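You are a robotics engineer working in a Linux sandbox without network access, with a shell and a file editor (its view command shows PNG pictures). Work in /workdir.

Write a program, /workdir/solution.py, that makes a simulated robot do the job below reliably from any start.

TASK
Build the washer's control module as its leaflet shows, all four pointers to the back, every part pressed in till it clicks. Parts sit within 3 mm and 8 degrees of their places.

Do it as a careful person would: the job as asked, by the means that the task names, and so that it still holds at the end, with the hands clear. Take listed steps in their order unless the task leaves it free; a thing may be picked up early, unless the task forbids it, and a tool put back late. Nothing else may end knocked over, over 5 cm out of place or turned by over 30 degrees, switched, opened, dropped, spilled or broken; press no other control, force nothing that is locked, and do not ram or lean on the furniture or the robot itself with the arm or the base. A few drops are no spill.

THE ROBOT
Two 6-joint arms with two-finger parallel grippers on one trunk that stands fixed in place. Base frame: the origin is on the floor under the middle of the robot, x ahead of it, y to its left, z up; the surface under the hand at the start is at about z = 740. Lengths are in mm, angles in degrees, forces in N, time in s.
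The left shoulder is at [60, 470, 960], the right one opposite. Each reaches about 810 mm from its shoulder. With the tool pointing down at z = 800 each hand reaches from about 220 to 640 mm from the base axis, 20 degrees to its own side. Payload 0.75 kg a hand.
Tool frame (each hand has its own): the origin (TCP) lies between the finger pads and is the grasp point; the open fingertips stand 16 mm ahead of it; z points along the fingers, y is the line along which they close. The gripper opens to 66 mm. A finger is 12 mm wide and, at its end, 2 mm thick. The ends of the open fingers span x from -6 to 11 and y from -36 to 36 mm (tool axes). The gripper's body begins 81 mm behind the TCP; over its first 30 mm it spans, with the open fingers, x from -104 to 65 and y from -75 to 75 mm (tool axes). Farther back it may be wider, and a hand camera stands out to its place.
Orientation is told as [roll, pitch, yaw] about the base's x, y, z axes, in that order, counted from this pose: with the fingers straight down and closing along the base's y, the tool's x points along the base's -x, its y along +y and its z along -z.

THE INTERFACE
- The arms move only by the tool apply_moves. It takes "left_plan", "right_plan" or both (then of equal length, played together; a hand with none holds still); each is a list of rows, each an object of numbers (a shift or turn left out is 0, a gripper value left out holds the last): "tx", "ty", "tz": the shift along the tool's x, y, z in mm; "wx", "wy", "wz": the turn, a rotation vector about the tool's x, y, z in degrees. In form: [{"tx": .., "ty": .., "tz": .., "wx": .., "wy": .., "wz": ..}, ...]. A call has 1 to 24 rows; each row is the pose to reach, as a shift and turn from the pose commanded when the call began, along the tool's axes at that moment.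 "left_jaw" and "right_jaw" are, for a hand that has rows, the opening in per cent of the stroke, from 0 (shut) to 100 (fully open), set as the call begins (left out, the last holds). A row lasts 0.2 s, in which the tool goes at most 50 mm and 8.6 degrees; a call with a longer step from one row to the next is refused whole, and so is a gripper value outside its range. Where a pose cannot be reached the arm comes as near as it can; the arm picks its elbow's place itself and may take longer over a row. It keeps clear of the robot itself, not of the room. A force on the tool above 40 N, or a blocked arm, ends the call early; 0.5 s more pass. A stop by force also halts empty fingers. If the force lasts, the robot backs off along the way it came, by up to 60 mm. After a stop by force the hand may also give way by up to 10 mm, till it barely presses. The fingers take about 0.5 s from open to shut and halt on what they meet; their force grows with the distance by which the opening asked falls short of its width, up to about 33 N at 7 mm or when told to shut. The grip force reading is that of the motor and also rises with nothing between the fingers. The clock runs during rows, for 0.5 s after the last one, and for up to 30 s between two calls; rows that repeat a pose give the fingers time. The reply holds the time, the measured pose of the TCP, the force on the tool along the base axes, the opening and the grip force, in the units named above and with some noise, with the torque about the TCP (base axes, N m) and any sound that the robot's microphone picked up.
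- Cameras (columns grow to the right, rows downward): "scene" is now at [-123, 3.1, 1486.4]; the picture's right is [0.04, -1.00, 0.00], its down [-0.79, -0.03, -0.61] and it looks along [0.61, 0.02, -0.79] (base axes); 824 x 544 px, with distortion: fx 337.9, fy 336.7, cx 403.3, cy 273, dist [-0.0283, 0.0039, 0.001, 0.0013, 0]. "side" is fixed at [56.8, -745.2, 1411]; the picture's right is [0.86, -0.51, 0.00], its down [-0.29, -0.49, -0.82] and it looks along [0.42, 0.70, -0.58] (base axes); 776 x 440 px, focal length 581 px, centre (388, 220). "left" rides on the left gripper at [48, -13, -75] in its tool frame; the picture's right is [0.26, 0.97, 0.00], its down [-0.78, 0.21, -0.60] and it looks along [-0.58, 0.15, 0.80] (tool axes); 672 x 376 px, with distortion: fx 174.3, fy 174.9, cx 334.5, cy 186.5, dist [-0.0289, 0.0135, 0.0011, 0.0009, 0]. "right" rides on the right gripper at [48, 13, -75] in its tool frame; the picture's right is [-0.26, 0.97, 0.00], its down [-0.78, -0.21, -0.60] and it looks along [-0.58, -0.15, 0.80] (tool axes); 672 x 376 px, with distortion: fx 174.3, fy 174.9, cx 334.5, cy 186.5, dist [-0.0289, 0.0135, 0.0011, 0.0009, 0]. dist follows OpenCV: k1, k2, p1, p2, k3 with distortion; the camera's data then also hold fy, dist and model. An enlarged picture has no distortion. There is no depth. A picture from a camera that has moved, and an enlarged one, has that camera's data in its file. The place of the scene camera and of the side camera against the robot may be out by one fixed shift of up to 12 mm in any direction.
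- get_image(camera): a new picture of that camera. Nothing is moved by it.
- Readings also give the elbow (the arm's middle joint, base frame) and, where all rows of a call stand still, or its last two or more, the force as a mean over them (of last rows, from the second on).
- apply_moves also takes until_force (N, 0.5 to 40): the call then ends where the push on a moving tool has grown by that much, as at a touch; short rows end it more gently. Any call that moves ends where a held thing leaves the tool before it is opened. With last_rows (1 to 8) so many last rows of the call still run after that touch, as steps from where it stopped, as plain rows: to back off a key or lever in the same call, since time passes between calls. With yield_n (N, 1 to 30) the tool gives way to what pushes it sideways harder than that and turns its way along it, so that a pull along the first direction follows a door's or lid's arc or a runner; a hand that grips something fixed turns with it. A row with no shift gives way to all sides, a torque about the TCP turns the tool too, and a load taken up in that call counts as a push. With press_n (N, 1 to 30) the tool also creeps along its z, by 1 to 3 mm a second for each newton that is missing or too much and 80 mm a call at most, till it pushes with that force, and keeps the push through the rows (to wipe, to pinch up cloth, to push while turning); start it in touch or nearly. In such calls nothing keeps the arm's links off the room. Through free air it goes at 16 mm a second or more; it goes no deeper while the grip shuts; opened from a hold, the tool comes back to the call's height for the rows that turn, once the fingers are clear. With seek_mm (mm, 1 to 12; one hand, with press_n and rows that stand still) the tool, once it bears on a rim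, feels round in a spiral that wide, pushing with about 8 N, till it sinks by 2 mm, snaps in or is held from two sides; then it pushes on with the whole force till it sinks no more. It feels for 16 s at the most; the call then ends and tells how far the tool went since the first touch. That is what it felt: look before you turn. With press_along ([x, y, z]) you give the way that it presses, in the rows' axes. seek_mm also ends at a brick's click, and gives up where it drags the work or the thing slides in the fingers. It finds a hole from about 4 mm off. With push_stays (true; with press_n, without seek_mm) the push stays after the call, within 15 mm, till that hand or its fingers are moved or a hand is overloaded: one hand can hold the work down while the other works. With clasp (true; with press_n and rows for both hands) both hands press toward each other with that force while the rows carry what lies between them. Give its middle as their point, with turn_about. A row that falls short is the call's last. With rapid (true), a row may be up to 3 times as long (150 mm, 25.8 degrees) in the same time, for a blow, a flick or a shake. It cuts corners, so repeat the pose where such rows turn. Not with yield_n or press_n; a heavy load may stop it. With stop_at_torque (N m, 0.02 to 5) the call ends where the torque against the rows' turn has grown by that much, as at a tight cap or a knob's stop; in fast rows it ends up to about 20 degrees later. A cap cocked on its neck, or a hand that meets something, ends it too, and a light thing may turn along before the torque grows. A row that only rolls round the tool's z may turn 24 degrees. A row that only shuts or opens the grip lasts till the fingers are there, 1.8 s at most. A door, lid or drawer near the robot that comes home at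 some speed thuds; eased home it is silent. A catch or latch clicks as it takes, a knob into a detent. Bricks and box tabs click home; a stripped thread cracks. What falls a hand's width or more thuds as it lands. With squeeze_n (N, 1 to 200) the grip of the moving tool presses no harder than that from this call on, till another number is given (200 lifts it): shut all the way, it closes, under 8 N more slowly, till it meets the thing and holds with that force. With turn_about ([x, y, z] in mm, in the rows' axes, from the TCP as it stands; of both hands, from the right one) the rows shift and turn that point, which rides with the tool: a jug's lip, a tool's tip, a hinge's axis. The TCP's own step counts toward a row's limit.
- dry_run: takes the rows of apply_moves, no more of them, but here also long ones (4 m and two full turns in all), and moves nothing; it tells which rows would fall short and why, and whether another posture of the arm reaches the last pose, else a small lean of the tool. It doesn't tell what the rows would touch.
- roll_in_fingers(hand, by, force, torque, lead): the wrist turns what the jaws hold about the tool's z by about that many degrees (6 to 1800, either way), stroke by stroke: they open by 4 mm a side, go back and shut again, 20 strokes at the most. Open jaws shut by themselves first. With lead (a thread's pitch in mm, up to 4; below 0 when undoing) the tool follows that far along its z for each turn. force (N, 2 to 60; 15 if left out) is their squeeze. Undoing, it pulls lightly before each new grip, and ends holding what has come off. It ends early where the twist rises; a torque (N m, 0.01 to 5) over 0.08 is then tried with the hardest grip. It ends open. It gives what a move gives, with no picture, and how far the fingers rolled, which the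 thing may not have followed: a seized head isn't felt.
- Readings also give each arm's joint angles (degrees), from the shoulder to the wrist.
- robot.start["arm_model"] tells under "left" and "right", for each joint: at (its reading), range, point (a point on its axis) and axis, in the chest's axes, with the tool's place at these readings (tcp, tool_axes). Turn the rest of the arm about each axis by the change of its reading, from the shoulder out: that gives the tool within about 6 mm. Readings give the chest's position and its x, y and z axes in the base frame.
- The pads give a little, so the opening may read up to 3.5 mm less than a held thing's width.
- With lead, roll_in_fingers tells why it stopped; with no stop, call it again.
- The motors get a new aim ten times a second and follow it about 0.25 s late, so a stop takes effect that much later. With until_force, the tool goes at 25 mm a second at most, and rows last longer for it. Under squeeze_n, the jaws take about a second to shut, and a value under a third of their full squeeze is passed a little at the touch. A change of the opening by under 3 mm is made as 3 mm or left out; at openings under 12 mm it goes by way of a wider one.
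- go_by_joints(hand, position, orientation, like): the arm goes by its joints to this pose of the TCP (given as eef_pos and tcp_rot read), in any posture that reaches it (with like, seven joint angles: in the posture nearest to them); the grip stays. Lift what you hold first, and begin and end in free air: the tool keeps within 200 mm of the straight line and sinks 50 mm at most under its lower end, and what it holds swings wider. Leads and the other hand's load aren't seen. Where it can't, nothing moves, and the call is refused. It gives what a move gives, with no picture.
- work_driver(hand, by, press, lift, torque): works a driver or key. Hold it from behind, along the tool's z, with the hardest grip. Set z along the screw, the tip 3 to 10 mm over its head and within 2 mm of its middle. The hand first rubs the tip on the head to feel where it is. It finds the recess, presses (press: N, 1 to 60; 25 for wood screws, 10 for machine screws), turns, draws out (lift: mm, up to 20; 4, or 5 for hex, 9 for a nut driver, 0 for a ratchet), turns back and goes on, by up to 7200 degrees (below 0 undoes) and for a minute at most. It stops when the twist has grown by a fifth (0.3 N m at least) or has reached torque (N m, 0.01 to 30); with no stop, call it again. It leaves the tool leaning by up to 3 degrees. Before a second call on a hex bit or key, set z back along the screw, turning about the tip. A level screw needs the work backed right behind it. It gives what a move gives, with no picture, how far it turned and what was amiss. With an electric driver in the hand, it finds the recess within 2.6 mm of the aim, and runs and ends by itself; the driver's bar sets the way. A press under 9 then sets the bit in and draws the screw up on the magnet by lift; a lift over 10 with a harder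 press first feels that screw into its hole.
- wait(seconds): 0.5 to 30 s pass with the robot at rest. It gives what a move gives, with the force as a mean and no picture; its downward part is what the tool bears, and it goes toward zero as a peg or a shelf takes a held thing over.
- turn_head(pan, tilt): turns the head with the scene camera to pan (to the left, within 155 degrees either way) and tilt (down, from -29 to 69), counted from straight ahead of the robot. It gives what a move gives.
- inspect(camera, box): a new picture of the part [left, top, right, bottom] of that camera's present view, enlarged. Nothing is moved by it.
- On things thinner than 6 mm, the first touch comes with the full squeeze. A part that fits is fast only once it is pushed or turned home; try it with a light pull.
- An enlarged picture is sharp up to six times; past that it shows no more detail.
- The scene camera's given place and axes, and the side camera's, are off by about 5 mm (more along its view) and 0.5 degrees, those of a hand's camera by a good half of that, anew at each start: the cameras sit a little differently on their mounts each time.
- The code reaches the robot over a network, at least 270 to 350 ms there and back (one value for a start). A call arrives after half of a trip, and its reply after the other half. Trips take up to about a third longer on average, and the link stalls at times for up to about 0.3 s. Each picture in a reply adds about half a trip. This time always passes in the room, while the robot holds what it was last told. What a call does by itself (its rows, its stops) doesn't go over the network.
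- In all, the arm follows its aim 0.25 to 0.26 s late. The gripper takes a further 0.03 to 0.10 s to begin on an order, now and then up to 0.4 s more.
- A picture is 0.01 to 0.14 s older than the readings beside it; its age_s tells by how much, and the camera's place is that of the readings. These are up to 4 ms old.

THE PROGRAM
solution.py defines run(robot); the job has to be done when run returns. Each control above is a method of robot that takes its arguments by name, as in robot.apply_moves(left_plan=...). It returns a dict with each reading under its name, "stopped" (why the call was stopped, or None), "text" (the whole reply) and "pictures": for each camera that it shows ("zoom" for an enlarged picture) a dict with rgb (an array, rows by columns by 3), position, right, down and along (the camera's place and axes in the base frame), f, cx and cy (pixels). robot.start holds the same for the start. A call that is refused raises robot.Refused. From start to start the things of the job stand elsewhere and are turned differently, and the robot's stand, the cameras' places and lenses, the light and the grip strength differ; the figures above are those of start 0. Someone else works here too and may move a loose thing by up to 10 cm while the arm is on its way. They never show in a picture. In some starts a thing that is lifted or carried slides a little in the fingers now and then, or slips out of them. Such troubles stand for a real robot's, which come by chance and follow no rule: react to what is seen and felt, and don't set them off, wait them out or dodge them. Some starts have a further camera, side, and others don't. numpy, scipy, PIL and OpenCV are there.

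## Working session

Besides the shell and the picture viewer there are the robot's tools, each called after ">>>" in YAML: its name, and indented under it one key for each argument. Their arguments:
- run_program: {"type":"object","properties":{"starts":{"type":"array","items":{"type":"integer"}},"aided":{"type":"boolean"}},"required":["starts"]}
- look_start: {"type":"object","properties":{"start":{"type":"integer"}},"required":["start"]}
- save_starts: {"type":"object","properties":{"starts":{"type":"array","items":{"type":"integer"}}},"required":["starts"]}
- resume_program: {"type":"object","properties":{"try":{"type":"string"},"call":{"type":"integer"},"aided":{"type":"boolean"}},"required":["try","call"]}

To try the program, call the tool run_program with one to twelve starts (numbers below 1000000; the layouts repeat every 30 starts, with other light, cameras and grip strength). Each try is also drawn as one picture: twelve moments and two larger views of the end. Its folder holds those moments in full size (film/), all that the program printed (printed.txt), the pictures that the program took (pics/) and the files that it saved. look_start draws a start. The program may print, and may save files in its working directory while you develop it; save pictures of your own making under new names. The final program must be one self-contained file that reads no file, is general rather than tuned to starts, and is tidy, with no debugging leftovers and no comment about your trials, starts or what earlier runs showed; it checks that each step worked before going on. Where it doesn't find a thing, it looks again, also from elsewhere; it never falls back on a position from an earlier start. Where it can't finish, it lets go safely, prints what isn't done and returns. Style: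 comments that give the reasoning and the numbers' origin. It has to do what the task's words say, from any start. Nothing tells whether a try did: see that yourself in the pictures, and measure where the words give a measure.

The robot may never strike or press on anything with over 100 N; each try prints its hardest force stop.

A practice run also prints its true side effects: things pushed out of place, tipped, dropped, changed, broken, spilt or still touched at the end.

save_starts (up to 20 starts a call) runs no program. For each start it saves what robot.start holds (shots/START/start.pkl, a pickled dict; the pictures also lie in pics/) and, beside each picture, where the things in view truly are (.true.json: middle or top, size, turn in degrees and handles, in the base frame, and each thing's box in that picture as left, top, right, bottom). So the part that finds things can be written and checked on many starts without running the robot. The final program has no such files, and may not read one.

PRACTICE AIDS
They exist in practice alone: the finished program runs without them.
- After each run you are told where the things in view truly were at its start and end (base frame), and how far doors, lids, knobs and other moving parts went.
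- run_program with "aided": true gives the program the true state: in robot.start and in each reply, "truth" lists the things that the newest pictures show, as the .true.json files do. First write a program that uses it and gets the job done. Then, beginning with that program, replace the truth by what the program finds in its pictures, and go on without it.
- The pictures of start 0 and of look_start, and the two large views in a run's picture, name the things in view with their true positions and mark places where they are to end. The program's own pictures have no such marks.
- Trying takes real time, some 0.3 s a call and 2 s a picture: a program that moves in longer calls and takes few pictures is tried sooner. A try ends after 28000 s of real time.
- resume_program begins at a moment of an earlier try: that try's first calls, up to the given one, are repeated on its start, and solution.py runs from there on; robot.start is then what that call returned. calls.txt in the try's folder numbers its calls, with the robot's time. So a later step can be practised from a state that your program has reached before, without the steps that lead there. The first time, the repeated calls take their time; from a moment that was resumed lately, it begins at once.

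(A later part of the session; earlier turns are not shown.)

```bash
cd /workdir && cat src/h_plan.py
```

```text
# ---------------------------------------------------------------------------------------------
# Planning: which arm takes a part how, and where it is set down on the way if one grasp won't do.
# Costs are in one unit throughout; a whole extra move costs MOVE_COST.
# ---------------------------------------------------------------------------------------------

MOVE_COST = 7.0
NARROW, WIDE = 1.6, 4.0  # the air beside each finger in a tight place, and where there is room
KEY_POINTS = np.r_[np.flatnonzero(HAND_POINTS[:, 2] == TIP[2])[::3],
                   np.flatnonzero(HAND_SIDES == 0)[::7]]
FINGERS = HAND_SIDES != 0


Move = collections.namedtuple("Move", "cost arm grasp width target")


class Room:
    """A relief with safety margins: small for the fingers, larger for the hand's body."""

    def __init__(self, bench, relief):
        self.relief, self.shunned = relief, bench.shunned
        self.tight, self.easy, self.body = (relief.grown(margin) for margin in (1, 2, 7))
        self.body.z[np.arange(Relief.SIZE[0]) + Relief.ORIGIN[0] > bench.limit] = 2000


class Grasps:
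    """Ways to hold a thing: the tool's poses in its axes, the widths, and how poor each hold is.

    Plans are made with full margins. A grasp never comes out quite as planned, so one that has been
    decided on is judged with a slack of 1, which uses up some of them."""

    def __init__(self, poses, widths, costs, slack=0):
        self.poses, self.widths, self.costs = (np.array(a, float) for a in (poses, widths, costs))
        self.slack = slack

    def only(self, index):
        return Grasps(self.poses[index], self.widths[index], self.costs[index])

    def points(self, tools, index, air, which=np.s_[:]):
        """The hand's points at some of the grasps, with air beside each finger."""
        spread = (self.widths[index, None] / 2 + air) * HAND_SIDES[which]
        return HAND_POINTS[which] @ np.swapaxes(tools[index, :3, :3], 1, 2) \
            + tools[index, None, :3, 3] + spread[..., None] * tools[index, None, :3, 1]

    def crowding(self, T, room, wanted=True):
        """What each grasp on the thing at pose T costs for lack of room; infinite if it hits."""
        tools, slack = T @ self.poses, self.slack
        lean = np.degrees(np.arccos(-tools[:, 2, 2].clip(-1, 1)))
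        costs = np.full(len(tools), np.inf)
        live = np.flatnonzero((lean < 58 + 10 * slack) & (np.abs(tools[:, 2, 1]) < 0.6) & wanted)
        live = live[room.relief.gap(self.points(tools, live, NARROW, KEY_POINTS)) > -slack]
        tight = (room.relief if slack else room.tight).gap(self.points(tools, live, NARROW, FINGERS))
        easy = room.easy.gap(self.points(tools, live, WIDE, FINGERS))
        body = room.body.gap(self.points(tools, live, 0, ~FINGERS))
        cost = 0.4 * (3 - easy).clip(0, 4) + 1.0 * (2 - tight).clip(0, 2) \
            + 0.25 * (12 - body).clip(0) + 3 * (1 + tools[live, 2, 2]) \
            + 0.15 * (lean[live] - 48).clip(0, 10)
        costs[live] = np.where((tight > 0.4 - slack) & (body > 3 - 3 * slack), cost, np.inf)
        return costs

    def prices(self, arms, T, room):
        """What it costs each arm to use each grasp on the thing at pose T; infinite if it can't."""
        tools = T @ self.poses
        down = np.flatnonzero(tools[:, 2, 2] < -0.35)
        costs = np.full((len(arms), len(tools)), np.inf)
        for row, arm in zip(costs, arms):
            row[down] = sum(arm.strain(shift(0, 0, z) @ tools[down], self.slack) / 2 for z in (0, 70))
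            for tool in (tool for who, tool in room.shunned if who is arm):
                # What has failed is likely to fail again within 15 mm and 22 degrees.
                row += 4 * ((np.linalg.norm(tools[:, :3, 3] - tool[:3, 3], axis=1) < 15)
                            & (np.einsum("kij,ij->k", tools[:, :3, :3], tool[:3, :3]) > 2.85))
        return costs + self.crowding(T, room, np.isfinite(costs).any(0))

    def cheapest(self, arms, prices, target=None):
        a, k = np.unravel_index((prices + self.costs).argmin(), prices.shape)
        return Move(prices[a, k] + self.costs[k], arms[a], self.poses[k], self.widths[k], target)


def feasible(arm, grasp, width, T, room):
    """Whether a grasp that has been decided on can be used on the thing at pose T."""
    return np.isfinite(Grasps([grasp], [width], [0], 1).prices([arm], T, room)).all()


def side_grasps(kind, middle, size):
    """The fingers touch with their last few millimetres, so these must lie well on the faces."""
    edge, pad = np.linspace(-0.5, 0.5, 9) * TIP_WIDTH, np.arange(12)
    leans = np.r_[np.arange(0, 60, 7.5), np.arange(60, 180, 45 if kind.round else 15)] \
        if kind.name in KINDS else np.arange(0, 56, 5)
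    for azimuth in range(0, 180, 20 if kind.round else 90):
        length, width = size[:2] if azimuth < 90 else size[1::-1]
        back = 0 if kind.round else np.clip(length / 2 - 3.5, 0, 3)
        ups = np.unique(np.round(np.linspace(0, 1, 3) * max(size[2] / 2 - 3.5, 0)))
        for lean, u, z in itertools.product(np.union1d(leans, -leans), {-back, 0, back}, ups):
            c, s = np.cos(np.radians(lean)), np.sin(np.radians(lean))
            if u * s > 0.3 * back:  # off the middle only toward the hand
                continue
            z = z if abs(lean) <= 90 else -z
            inset = np.minimum(length / 2 - np.abs(u + edge * c), size[2] / 2 - np.abs(z + edge * s))
            held = np.mean((inset / 3.5).clip(0, 1))
            # The deeper the fingers go, the more of their pads bears on the faces.
            deep = np.mean((np.abs(u - pad * s) < length / 2) & (np.abs(z + pad * c) < size[2] / 2))
            tip = middle + about(2, azimuth) @ (u, 0, z)
            # A board that is held far from its middle droops; a clip's plate is thin.
            cost = 5 * (1 - held) + 1.5 * (1 - deep) + np.linalg.norm(middle[:2]) / 25 \
                + 4 * (kind.name == "clip" and middle[2] < 3)
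            for roll in (0, 180) if held > 0.55 and deep > 0.28 else ():
                yield tool_pose(tip, azimuth, lean, roll), width, cost


def rough_grasps(part):
    """Grasps about a part's middle at any yaw, whatever faces or corners the pads then meet. They
    will do to fetch a part that lies too far out, or too awkwardly, for a clean one."""
    points, found = apply(part.T, part.kind.shape.corners) - part.middle, []
    low, high = points[:, 2].min(), points[:, 2].max()
    for azimuth, lean, roll, z in itertools.product(
            range(0, 360, 6), range(0, 57, 4), (0, 180), (low + 5.5, (low + high) / 2, high - 3.5)):
        closing = about(2, azimuth) @ EY
        span = points @ closing
        tip = part.middle + closing * (span.max() + span.min()) / 2 + EZ * z
        found.append((inverse(part.T) @ tool_pose(tip, azimuth, lean, roll), np.ptp(span),
                      np.ptp(span) / 4 + max(z, 0) / 2))
    return Grasps(*zip(*found))


@functools.lru_cache(None)
def grasps_of(kind):
    every = Grasps(*zip(*(grasp for handle in kind.handles for grasp in side_grasps(kind, *handle))))
    near = FINGERS & (HAND_POINTS[:, 2] > -10)
    index = np.arange(len(every.poses))
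    for air in (1.0, WIDE):  # the fingers must miss the rest of the thing
        index = index[~np.concatenate(
            [kind.shape.holds(every.points(every.poses, chunk, air, near), 0.8).any(1)
             for chunk in np.array_split(index, len(index) // 200 + 1)])]
    return every.only(index)


@functools.lru_cache(None)
def punches_of(kind):
    """Ways to press on a thing's top with the ends of both fingers."""
    middle, size = kind.handles[0]
    opening, found = np.clip(min(size[:2]) - 7, 0, 14), []
    for azimuth, lean, roll in itertools.product(range(0, 360, 15), range(0, 45, 4), (0, 180)):
        # A leaning hand bears on the low corners of its fingers; they go over the middle.
        low = TIP_WIDTH / 2 * (lean > 0) * about(2, azimuth) @ about(1, -lean) @ EX
        found.append((tool_pose(middle + EZ * size[2] / 2 + low, azimuth, lean, roll),
                      opening - 2 * NARROW, (lean / 10) ** 2))
    return Grasps(*zip(*found))


class Target:
    """A pose to bring a part to. Into a seat or a nest of a holder it has to be threaded."""

    def __init__(self, T, holder=None, seat=None):
        self.T, self.holder, self.seat = T, holder, seat

    def turned(self, turn):
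        return Target(self.T @ turn, self.holder, self.holder and self.seat @ turn)


class Stations:
    """The poses on a grid over the mat, and in the nests, in which a kind of part can wait."""

    def __init__(self, kind, arms, bench):
        self.targets, self.extra, self.arms, self.tray = [], [], arms, bench.tray
        self.floor = Room(bench, Relief(bench.level))
        spots = apply(bench.tray, [(x, y, 0) for x in range(-195, 80, 38)
                                   for y in range(-315, 316, 45)])
        spots = spots[bench.clearance(spots) > 18]
        self.groups = []  # the stations of a group differ in nothing but place and yaw
        for k, rest in enumerate(kind.rests):
            if rest[2, 2] > -0.5 or kind.name == "clip":  # only a clip needs to stand on its head
                poses = [kind.resting(k, yaw, x, y, bench.level)
                         for x, y, _ in spots for yaw in range(0, 360, 45)]
                self.groups.append(np.arange(len(poses)) + len(self.targets))
                self.targets += map(Target, poses)
                # A knob may roll, and a clip rocks on the end of its plate.
                self.extra += [6 if k and (kind.round or kind.name == "clip") else 0] * len(poses)
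        self.flat = len(self.targets)
        for (top, pitch), turn in itertools.product(NESTS, kind.turns):
            if kind.pins and kind.pitch <= pitch < kind.pitch + 3:
                seat = shift(top) @ turn
                self.groups.append(np.array([len(self.targets)]))
                self.targets.append(Target(bench.tray @ seat, bench.stand, seat))
                self.extra.append(3)
        self.poses = np.array([target.T for target in self.targets]).reshape(-1, 4, 4)
        self.table = self.prices(grasps_of(kind))

    def prices(self, grasps):
        """As Grasps.prices for every station, but as if nothing stood near."""
        table = np.full((len(self.targets), len(self.arms), len(grasps.poses)), np.inf, np.float32)
        for group in self.groups:
            crowding = grasps.crowding(self.poses[group[0]], self.floor)
            for k in np.flatnonzero(np.isfinite(crowding)):
                tools = self.poses[group] @ grasps.poses[k]
                for a, arm in enumerate(self.arms):
                    near = np.linalg.norm(tools[:, :3, 3] - HAND * tools[:, :3, 2] - arm.shoulder,
                                          axis=1) < UPPER_ARM + FOREARM
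                    table[group[near], a, k] = arm.strain(tools[near], grasps.slack) + crowding[k]
        return table


class Route:
    """The cheapest ways for a part to one of some goals, directly or by way of stations."""

    def __init__(self, job, part, goals, reserved=None):
        """reserved is a relief of what has to stay free. With it the first move is to a station."""
        self.job, self.part, self.goals, self.reserved = job, part, goals, reserved
        self.arms, self.grasps = job.arms, grasps_of(part.kind)
        self.room = Room(job.bench, job.bench.relief(part))
        self.ends = self.at_goals(self.grasps)
        self.stations = None

    def at_goals(self, grasps):
        return np.array([grasps.prices(self.arms, goal.T, self.room) for goal in self.goals])

    def open_stations(self):
        self.stations = stations = self.job.stations(self.part.kind)
        self.table = stations.table.copy()
        bench, kind = self.job.bench, self.part.kind
        spots = stations.poses[:, :3, :3] @ kind.middle + stations.poses[:, :3, 3]
        relief = self.room.relief if self.reserved is None \
            else Relief(np.maximum(self.room.relief.z, self.reserved.z))
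        air = bench.clearance(spots, relief) - kind.radius
        # A nest is free if nothing stands higher than itself within the part's own width.
        air[stations.flat:] = 20 + bench.clearance(spots[stations.flat:], relief, 10.5) - kind.radius
        self.extra = np.where(air > 10, stations.extra + (30 - air).clip(0) / 10, np.inf)
        self.extra[stations.flat:][air[stations.flat:] < 20] = np.inf

    def worth(self, finish, which=np.s_[:]):
        """What it costs to set the part down at stations, and to finish from there."""
        leave = (self.table[which] + np.float32(finish + self.grasps.costs)).min((-2, -1))
        if self.reserved is not None:  # out of the way matters even if no way onward is known yet
            leave = np.minimum(leave, 30)
        return np.float32(MOVE_COST + self.extra[which] + leave)

    def finish(self):
        """What it costs to finish with each arm and grasp, over two more stations at the most."""
        finish = self.ends.min(0)
        for _ in range(2):
            finish = np.minimum(finish, (self.table + self.worth(finish)[:, None, None]).min(0))
        return finish

    def best(self, hold=None):
        """The next move, or None. If the part is in a hand, the move goes on from that hold."""
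        move = min((self.best_as(turn, hold) for turn in self.part.kind.turns),
                   key=lambda move: move.cost)
        return move if np.isfinite(move.cost) else None

    def best_as(self, turn, hold):
        """The best move if the part is taken to be turned about its Z, which makes no odds."""
        if hold is None:
            grasps, ends = self.grasps, self.ends
            start = grasps.prices(self.arms, self.part.T @ turn, self.room)
        else:
            grasps = Grasps([turn @ hold.grasp], [hold.width], [0], 1)
            start = np.array([[0 if arm is hold.arm else np.inf] for arm in self.arms])
            ends = self.at_goals(grasps)
        doubtful = hold is not None and hold.doubtful  # such a hold only does to lay the part down
        direct = np.inf if doubtful or self.reserved is not None else 0
        move = min((grasps.cheapest(self.arms, start + end + direct, goal)
                    for end, goal in zip(ends, self.goals)), key=lambda move: move.cost)
        if move.cost > MOVE_COST + 2 + 5 * grasps.slack and np.isfinite(start).any() \
                and self.part.kind.name in KINDS:
            if self.stations is None:
                self.open_stations()
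            first = self.table if hold is None else self.stations.prices(grasps)
            finish = self.finish()
            hopes = (start + grasps.costs + first).min((1, 2)) + self.worth(finish)
            hopes[self.stations.flat:] += np.inf if doubtful else 0
            # The table knows no neighbours, so the most hopeful stations are priced anew.
            for t in np.argsort(hopes)[:30]:
                if not hopes[t] < move.cost - 0.7:
                    break
                target = self.stations.targets[t]
                self.table[t] = self.grasps.prices(self.arms, target.T, self.room)
                there = self.table[t] if hold is None \
                    else grasps.prices(self.arms, target.T, self.room)
                move = min(move, grasps.cheapest(self.arms, start + there + self.worth(finish, t),
                                                 target), key=lambda move: move.cost)
        return move._replace(grasp=turn @ move.grasp, target=move.target.turned(turn))
```

```bash
cd /workdir && cat src/i_hands.py
```

```text
# ---------------------------------------------------------------------------------------------
# What a hand does: picking up, setting down, threading into a seat, and pressing home.
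# ---------------------------------------------------------------------------------------------

SEAT_GAP = 1.0   # a part that has clicked stands this high over its socket
PAD_GIVE = 1.3   # the opening reads this much less than a held thing's width
# Where pins are tried, against the socket as it was seen: along the pads, and across them. The
# funnels take them from about 1.3 mm off, and the arm errs by up to 1 mm, so the middle is worth
# several tries. The pads centre a part across; along them it may have slid unseen.
TRIALS = ((0, 0), (0, 0), (1.8, 0), (-1.8, 0), (0, 0), (0, 1.3), (0, -1.3), (3.4, 0), (-3.4, 0),
          (0, 0))
# The pushes that drive it in: force, sway, and how deep it must have gone before. Pins in their
# holes sink by 2 mm under 7 N and by 4 mm under 18 N; at about 20 N the pads begin to slide.
PUSHES = ((4, 0, -9), (7, 1.5, -9), (11, 2, 0.7), (15, 0, 1.6), (18, 0, 1.6), (18, 2, 1.6),
          (18, 3, 1.6))
# The presses of the bare fingertips: force and sway. Push fits take up to about 25 N, and rocking
# frees one that has jammed aslant.
PRESSES = ((8, 0), (15, 0), (21, 0), (26, 0), (26, 2), (30, 2), (30, 4), (34, 3))
ROCKING = np.array([(1, 0), (0, 1), (-1, 0), (0, -1), (0, 0)])


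def view_size(kind):
    return 70 if kind.name in KINDS else 190


def air_for(room, tool, width):
    """The widest opening, up to WIDE beside each finger, that touches nothing."""
    for air in (WIDE, 3.0, 2.2):
        if room.easy.gap(apply(tool, hand_points(width + 2 * air)[FINGERS])) > 0.5:
            return width + 2 * air
    return width + 2 * NARROW


def squared(kind, grasp):
    """The grasp once the pads have pushed and turned the thing to lie flat between them."""
    closing, tip = grasp[:3, 1], apply(grasp, TIP)
    flat = unit(closing * (1, 1, 0)) if kind.round else np.eye(3)[np.abs(closing).argmax()]
    flat = flat * np.sign(flat @ closing)
    middle = min((middle for middle, _ in kind.handles), key=lambda m: np.linalg.norm(m - tip))
    R = Rotation.align_vectors([flat], [closing])[0].as_matrix() @ grasp[:3, :3]
    return pose(R, tip - flat * ((tip - middle) @ flat) - R @ TIP)


def edges_apart(view, shape, A, B):
    """How far apart, in mm, a view shows the edges of a shape at two poses."""
    samples = Samples(view, shape, A, view.covers)
    if len(samples.points) < 5:
        return np.inf
    (here, normals), (there, _) = samples.place(view, A), samples.place(view, B)
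    return np.sqrt(np.mean(((there - here) * normals).sum(1) ** 2)) \
        * np.linalg.norm(apply(A, samples.points).mean(0) - view.T[:3, 3]) / view.f


class Hold:
    """A thing in a hand. The grasp is the tool's pose in the thing's axes."""

    def __init__(self, arm, part, grasp, width):
        self.arm, self.part, self.width = arm, part, width
        self.grasp = self.expected = grasp
        self.doubtful = False  # whether it seems to be held otherwise than it was seen

    @property
    def T(self):
        return self.arm.T @ inverse(self.grasp)

    @property
    def lost(self):
        return self.arm.opening < self.width / 2 - PAD_GIVE

    def doubt(self, spread):
        """A covariance of the thing's pose that is given at the fingertips, in the tool's axes."""
        R, tip = self.expected[:3, :3], apply(self.expected, TIP)
        carry = np.kron(np.eye(2), R)
        carry[:3, 3:] = np.cross(tip, R.T).T * np.pi / 180
        doubt = carry @ np.diag(np.square(spread)) @ carry.T
        doubt[5, 5] += 9 * self.part.kind.round  # a knob may roll between the pads
        return doubt

    def check(self):
        """Looks at the thing in the fingers. Returns whether it has slid."""
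        arm, kind = self.arm, self.part.kind
        if self.lost:
            raise Trouble(f"the {kind.name} has left the fingers")
        tip = apply(self.expected, TIP)
        view = arm.look(apply(self.T, kind.middle if kind.name in KINDS else tip), view_size(kind))
        expected = view.tool @ inverse(self.expected)
        # One view tells depth poorly, so what was seen before the grip counts for much ...
        T, share, _ = fit([view], kind.shape, expected, self.doubt((0.7, 0.6, 0.7, 0.5, 1.2, 0.5)))
        # ... unless the edges clearly lie elsewhere.
        wide = self.doubt((2, 1, 2, 2, 8, 2))
        slid = fit([view], kind.shape, expected, wide, widths=(20, 14, 8, 5, 3, 2, 1.5))
        if max(share, slid[1]) < 0.8:
            pivot = shift(tip)
            turns = [expected @ pivot @ pose(rot(self.expected[:3, 1] * angle)) @ inverse(pivot)
                     for angle in np.arange(-60, 61, 6)]
            for _, guess in slide(view, kind.shape, turns, 110, stride=4)[:4]:
                slid = max(slid, fit([view], kind.shape, guess, wide), key=lambda found: found[1])
        has_slid = slid[1] > share + 0.07 and edges_apart(view, kind.shape, T, slid[0]) > 0.6
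        dev_hold(self, view, expected, T, share, slid, has_slid)  # DEV
        if has_slid:
            T, share = slid[:2]
            self.expected = inverse(T) @ view.tool
        self.grasp = inverse(T) @ view.tool
        self.doubtful |= share < 0.5
        return has_slid or self.doubtful


class Hands:
    def __init__(self, arms, bench):
        self.arms, self.bench = arms, bench
        self.height = bench.level + 85  # clears the finished module with a part in the fingers
        self.hold = None
        self.stale = False  # whether things have been seen to move since the last survey

    @property
    def clicks(self):
        return sum(arm.clicks for arm in self.arms)

    def park(self, *but):
        for arm in self.arms:
            if arm not in but and distance(arm.T, park_pose(arm))[0] > 60:
                arm.travel(park_pose(arm), self.height)
                arm.jump(park_pose(arm))

    def locate(self, view, holder, point, *without):
        """The pose of a carrier, or of the tray, as a hand's camera sees it near a point."""
        bench = self.bench
        shape, built = bench.built(holder, *without)
        covers = bench.covers(view, point, holder, *built, *without, reach=110)
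        spread = (2.5, 2.5, 0.8, 0.4, 0.4, 1.5)
        T, share, _ = refit([view], shape, holder.T, spread, covers, 0.8)
        if share < 0.72:
            T, share, _ = search(view, shape, holder.T, 120, (5, 5, 0.8, 0.4, 0.4, 3), covers,
                                 (-6, -3, 0, 3, 6))
        print("    locate %s %.2f" % (holder.kind.name, share), motion_of(inverse(holder.T) @ T))  # DEV
        shot(view, "locate", (shape, T))  # DEV
        if share < 0.62:
            raise Trouble(f"the {holder.kind.name} is not where it was")
        # The calibrated cameras agree to about 2 mm; more than that is a real shift.
        self.stale |= np.linalg.norm((apply(T @ inverse(holder.T), point) - point)[:2]) > 3.5
        if holder is not bench.stand:
            holder.slide_to(T)
        return T

    def find(self, part, views):
        """The pose of a loose thing in a hand's views; the newest comes first."""
        kind, bench = part.kind, self.bench
        if kind.name in CARRIERS:
            return self.locate(views[0], part, part.middle)
        found = bench.identify([kind], views, part.middle, part, guess=part)
        print("    find %.2f" % found.worth, motion_of(inverse(part.T) @ part.alike(found.T)), truth_of(self, kind, found.T))  # DEV
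        shot(views[0], "find", (kind.shape, found.T))  # DEV
        if found.worth < 0.35:
            bench.parts.remove(part)
            bench.mirages.append((kind, part.middle))
            raise Trouble(f"a {kind.name} is not where it was")
        covers = bench.covers(views[0], found.middle, part)
        T = part.alike(found.T)
        T = fit(views, kind.shape, T, spread_for(T, 2, 0.7, 1.5, 4), covers, (5, 3, 2, 1.5))[0]
        part.own, part.worth = T, found.worth
        return T

    def pick(self, part, move, room, rough=False):
        """Looks at a thing from close by and grips it. Returns False if the plan no longer fits."""
        arm, kind = move.arm, part.kind
        self.park(arm)
        planned = part.T @ move.grasp
        rise = max(28, 6 - room.easy.gap(apply(planned, hand_points(STROKE))))
        arm.travel(shift(0, 0, rise) @ planned, self.height, STROKE)
        spot = part.middle if kind.name in KINDS else apply(planned, TIP)
        views = [arm.look(spot, view_size(kind) + 15)]
        T = self.find(part, views)
        off, turned = distance(T @ move.grasp, planned)
        if off > 6 or turned > 12 or not feasible(arm, move.grasp, move.width, part.T, room):
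            return False
        opening = air_for(room, part.T @ move.grasp, move.width)
        arm.glide(shift(0, 0, rise) @ T @ move.grasp, opening=opening)
        rise = max(12, kind.radius * (kind.name in KINDS) - 4)
        arm.glide(shift(0, 0, rise) @ T @ move.grasp, step=10)
        arm.settle(shift(0, 0, rise) @ T @ move.grasp, tolerance=(1.2, 1.2, 2), tries=3)
        views.insert(0, arm.look(spot, view_size(kind)))
        before, T = T, self.find(part, views)
        if distance(T @ move.grasp, before @ move.grasp)[0] > 3:
            return False
        goal = T @ move.grasp
        arm.glide(goal, step=5)
        arm.settle(goal, tolerance=(1.5, 1.5, 1.0), tries=2)
        reached = inverse(T) @ arm.T
        print("    at", apply(arm.T, TIP) - apply(goal, TIP), "opening %.1f of %.1f" % (opening, move.width))  # DEV
        if np.linalg.norm(apply(arm.T, TIP) - apply(goal, TIP)) < 3.5:
            arm.relax(0, 4)
        width = arm.opening + PAD_GIVE
        if not (5 if rough else move.width - 2.5) < width < move.width + 2.5:
            self.bench.shunned.append((arm, goal))
            arm.relax(opening)
            raise Trouble(f"the fingers missed the {kind.name}")
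        self.hold = Hold(arm, part, reached if rough else squared(kind, reached), width)
        self.hold.doubtful = rough
        return True

    def lift(self):
        arm, part = self.hold.arm, self.hold.part
        raised = shift(0, 0, 35) @ arm.T
        arm.glide(raised, step=8, learn=False)
        if part.kind.name in CARRIERS:  # a board's weight shows in how far the arm sags
            give = (JOINT_GIVE * arm.torques(arm.q)) @ -arm.jacobian(arm.q)[2]
            arm.load = np.clip((raised[2, 3] - arm.T[2, 3]) / give, 0.01, 6)
            print("    load %.1f" % arm.load)  # DEV

    def release(self, room, rise=28):
        """Opens no wider than there is room for, and goes straight up."""
        hold, arm = self.hold, self.hold.arm
        arm.load, self.hold = 0.0, None
        arm.relax()
        arm.relax(air_for(room, arm.T, hold.width), 3)
        arm.glide(shift(0, 0, rise) @ arm.T, step=7)

    def suits(self, T, room):
        """Looks at the held thing. Returns whether it is still held well enough to go to a pose."""
        hold = self.hold
        return not hold.check() or feasible(hold.arm, hold.grasp, hold.width, T, room)

    def set_down(self, target, room):
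        hold, arm = self.hold, self.hold.arm
        arm.travel(shift(0, 0, 14) @ target.T @ hold.grasp, self.height)
        if not self.suits(target.T, room):
            return
        goal = target.T @ hold.grasp
        arm.glide(shift(0, 0, 5) @ goal, step=5)
        arm.glide(shift(0, 0, -0.5) @ goal, step=2, learn=False)
        print("    set down", motion_of(inverse(target.T) @ hold.T))  # DEV
        if hold.T[2, 3] > target.T[2, 3] + 0.3:
            arm.dip(hold.T[2, 3] - target.T[2, 3] + 0.5)
        hold.part.own = shift(*(hold.T - target.T)[:2, 3]) @ target.T
        self.release(room)

    def drop(self, room):
        """Lays the held thing down just as it is held, on open ground that is easy to reach."""
        hold, arm, bench, kind = self.hold, self.hold.arm, self.bench, self.hold.part.kind
        middle = apply(hold.T, kind.middle)
        points = np.r_[apply(arm.T, hand_points(hold.width + 2 * WIDE)), apply(hold.T, kind.probes)]
        spots = apply(bench.tray, [(x, y, 0) for x in range(-185, 80, 15)
                                   for y in range(-315, 316, 15)])
        # A hand can come at a part from all sides about 420 mm from its shoulder.
        reach = np.linalg.norm((spots - arm.shoulder)[:, :2], axis=1)
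        costs = np.abs(reach - 420) / 8 + np.linalg.norm(spots - middle, axis=1) / 40 \
            - bench.clearance(spots, room.relief).clip(0, kind.radius + 30)
        for spot in spots[np.argsort(costs)[:100]]:
            # The hand turns with the arm, so that its posture stays much the same.
            turn = spin(heading(spot - arm.shoulder) - heading(middle - arm.shoulder))
            over = shift(*spot[:2]) @ turn @ shift(*-middle[:2])
            over = shift(0, 0, 0.7 - room.easy.gap(apply(over, points))) @ over
            if arm.strain(over @ arm.T) < 4:
                goal = over @ arm.T
                arm.travel(shift(0, 0, 10) @ goal, self.height)
                arm.glide(goal, step=3, learn=False)
                hold.part.own = hold.T
                self.release(room)
                if kind.name in KINDS:  # how it has come to lie has to be seen anew
                    bench.parts.remove(hold.part)
                self.stale = True
                return
        raise Trouble(f"there is no room to lay the {kind.name} down")

    def sight(self, target, room, first):
        """Looks at the held thing and at the seat beyond it, and stops over that. Returns the
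        seat's pose, or None if the thing has slid too far for it."""
        hold, arm, kind = self.hold, self.hold.arm, self.hold.part.kind
        spot, seat = apply(target.holder.T, target.seat[:3, 3]), target.holder.T @ target.seat
        vantage = shift(0, 0, kind.entry + 10) @ seat @ hold.grasp @ shift(0, 0, -30)
        if first:
            arm.travel(vantage, self.height)
        else:
            arm.glide(shift(0, 0, vantage[2, 3] - arm.T[2, 3]) @ arm.T, vantage, step=15)
        if not self.suits(seat, room) or hold.doubtful:
            return None
        view = arm.look(spot, 1.6 * view_size(kind))
        view.covers = view.covers + [(kind.shape, hold.T, 1.0)]
        seat = self.locate(view, target.holder, spot, hold.part) @ target.seat
        over = shift(0, 0, kind.entry + 10) @ seat @ hold.grasp
        arm.glide(shift(0, 0, vantage[2, 3] - over[2, 3]) @ over, over, step=20)
        return seat

    def thread(self, target, room):
        """Feels the held thing's pins or holes into their seat, and pushes it in as far as the grip
        can. Returns the seat's pose, or None if the thing has to be taken some other way."""
        hold, arm, kind = self.hold, self.hold.arm, self.hold.part.kind
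        gap, stops, clicks = 3.5, [], self.clicks  # the gap covers the doubt in both heights
        enough = 3.2 if kind.pins else 0.6 * kind.entry
        pushes = PUSHES[:4] if target.holder is self.bench.stand else PUSHES

        def height():
            return (inverse(seat) @ hold.T)[2, 3]

        def where(): return "%s F %s" % (apply(inverse(seat) @ hold.T, -EZ * kind.pins) + EZ * kind.pins, arm.force.round(0))  # DEV
        for attempt, (along, across) in enumerate(TRIALS):
            if attempt in (0, 1, 4, 7):
                seat = self.sight(target, room, attempt == 0)
                if seat is None:
                    return None
            # The socket's top is where it was seen, until the pins have felt it a few times.
            top = min(max([kind.entry - 0.4 * attempt, *stops]), kind.entry + 1.5)
            closing = unit((seat @ hold.grasp)[:3, 1] * (1, 1, 0))
            above = shift(across * closing + along * np.cross(closing, EZ) - gap * arm.arc()[0]
                          + EZ * max(top, kind.entry - 1)) @ seat @ hold.grasp
            arm.glide(above, step=5, learn=attempt == 0)
            arm.settle(above, apply(inverse(hold.grasp), -EZ * kind.pins), (0.6, 0.6, 1.5))
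            print("    try", (along, across), where(), "top %.1f" % top)  # DEV
            arm.dip(height() - top + 2.5)
            print("      dip", where())  # DEV
            top = np.clip(height(), top, kind.entry + 1.5)
            for force, sway, depth in pushes:
                if self.clicks > clicks or top - height() < depth or height() < -0.5:
                    break
                anchor = arm.q
                arm.play([arm.pushing(anchor, force, way * sway)
                          for way in ROCKING.repeat(1 + (force * sway > 30), 0)])
                print("      push", force, sway, where())  # DEV
            arm.relax()
            # A thing that slides up between the pads would feel the same, so it is looked at.
            if self.clicks > clicks or top - height() > enough \
                    and (not hold.check() or top - height() > enough and not hold.doubtful):
                return seat
            stop = height()
            arm.glide(shift(0, 0, max(top - stop, 0) + gap + 3) @ arm.T, step=4, learn=False)
            print("      up", where())  # DEV
            if top - stop > 1 and height() < stop + 2.5:  # only pins in their holes hold it back
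                return seat
            stops.append(stop)
        hold.doubtful = True
        self.bench.shunned.append((arm, seat @ hold.grasp))
        return None

    def put_in(self, target, room):
        """Threads the held thing into a seat or a nest, and lets go."""
        part, clicks, seat = self.hold.part, self.clicks, None
        try:
            seat = self.thread(target, room)
        finally:  # what has clicked is in, whatever else has happened
            if target.holder is not self.bench.stand and (seat is not None or self.clicks > clicks):
                part.holder = target.holder
                part.own = shift(0, 0, SEAT_GAP * (part.kind.name in KINDS)) @ target.seat
                part.clicked, part.punches = self.clicks > clicks, 0
        if seat is not None:
            print("    pressed", part.clicked, motion_of(inverse(seat) @ self.hold.T))  # DEV
            arm = self.hold.arm  # DEV
            if part.holder is None:
                part.own = seat
            self.release(room)
            part.clicked = part.holder is not None and self.clicks > clicks
            if part.clicked: self.seen_in_seat(arm, part)  # DEV

    def punch(self, part):
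        """Presses a part home with the flat of the fingers' ends."""
        bench, kind, punches = self.bench, part.kind, punches_of(part.kind)
        move = punches.cheapest(self.arms, punches.prices(self.arms, part.T,
                                                          Room(bench, bench.relief(part))))
        if not np.isfinite(move.cost):
            raise Trouble(f"no hand can press on the {kind.name}")
        arm, punch = move.arm, move.grasp
        print("    punch", arm.name, "lean %.0f" % angle_between(punch[:3, 2], -EZ), "price %.1f" % move.cost)  # DEV
        self.park(arm)
        arm.travel(shift(0, 0, 30) @ part.T @ punch, self.height, STROKE)
        home, T, share = self.seen_in_seat(arm, part)
        if share < 0.6 or angle_between(T[:3, 2], EZ) > 15 or part.punches == 3:
            # It is loose again: it will be looked for, taken out and put in anew.
            part.own, part.holder = T, None
            raise Trouble(f"the {kind.name} does not stand in its seat as it should")
        place = apply(T, apply(punch, TIP)) - apply(home @ punch, TIP)
        above = shift(place[0], place[1], np.clip(place[2], 3, 6) + 4) @ home @ punch
        arm.glide(shift(0, 0, 15) @ above, opening=move.width + 2 * NARROW)
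        arm.glide(above, step=5)
        arm.settle(above, tolerance=(1.0, 1.0, 1.5), tries=4)
        clicks, part.punches = self.clicks, part.punches + 1
        try:
            arm.dip(arm.T[2, 3] - (home @ punch)[2, 3] + 1)
            print("      touch", apply(arm.T, TIP) - apply(home @ punch, TIP), arm.force.round(0))  # DEV
            anchor = arm.q
            for force, sway in PRESSES:
                if self.clicks > clicks or arm.T[2, 3] < (home @ punch)[2, 3] - 5:
                    break
                ways = ROCKING.repeat(2, 0) if sway else np.zeros((3, 2))
                arm.play([arm.pushing(anchor, force, way * sway) for way in ways])
                print("      press", force, sway, apply(arm.T, TIP) - apply(home @ punch, TIP), arm.force.round(0))  # DEV
            arm.play([arm.pushing(anchor, 4), arm.aim_at(anchor)])
            arm.glide(shift(0, 0, 30) @ arm.T, step=8, learn=False)
        finally:
            part.clicked = self.clicks > clicks
            print("    punched", part.clicked)  # DEV
            if not part.clicked:
                bench.shunned.append((arm, home @ punch))

    def seen_in_seat(self, arm, part):
        """Looks at a part that was put in. Returns the pose that it should have, the pose that it
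        has, and the share of its edges that bear that out."""
        kind = part.kind
        view = arm.look(part.middle, 1.6 * view_size(kind))
        view.covers, own = view.covers + [(kind.shape, part.T, 2.0)], view.covers
        home = self.locate(view, part.holder, part.middle, part) @ part.own
        view.covers = own
        covers = self.bench.covers(view, part.middle, part)
        T, share, _ = max((fit([view], kind.shape, home @ shift(0, 0, z), (1.5, 1.5, 1.5, 4, 4, 4),
                               covers) for z in (0, 3, 6)), key=lambda found: found[1])
        print("    in seat %.2f" % share, motion_of(inverse(home) @ T), truth_of(self, kind, T))  # DEV
        shot(view, "seat", (kind.shape, T))  # DEV
        return home, T, share
```

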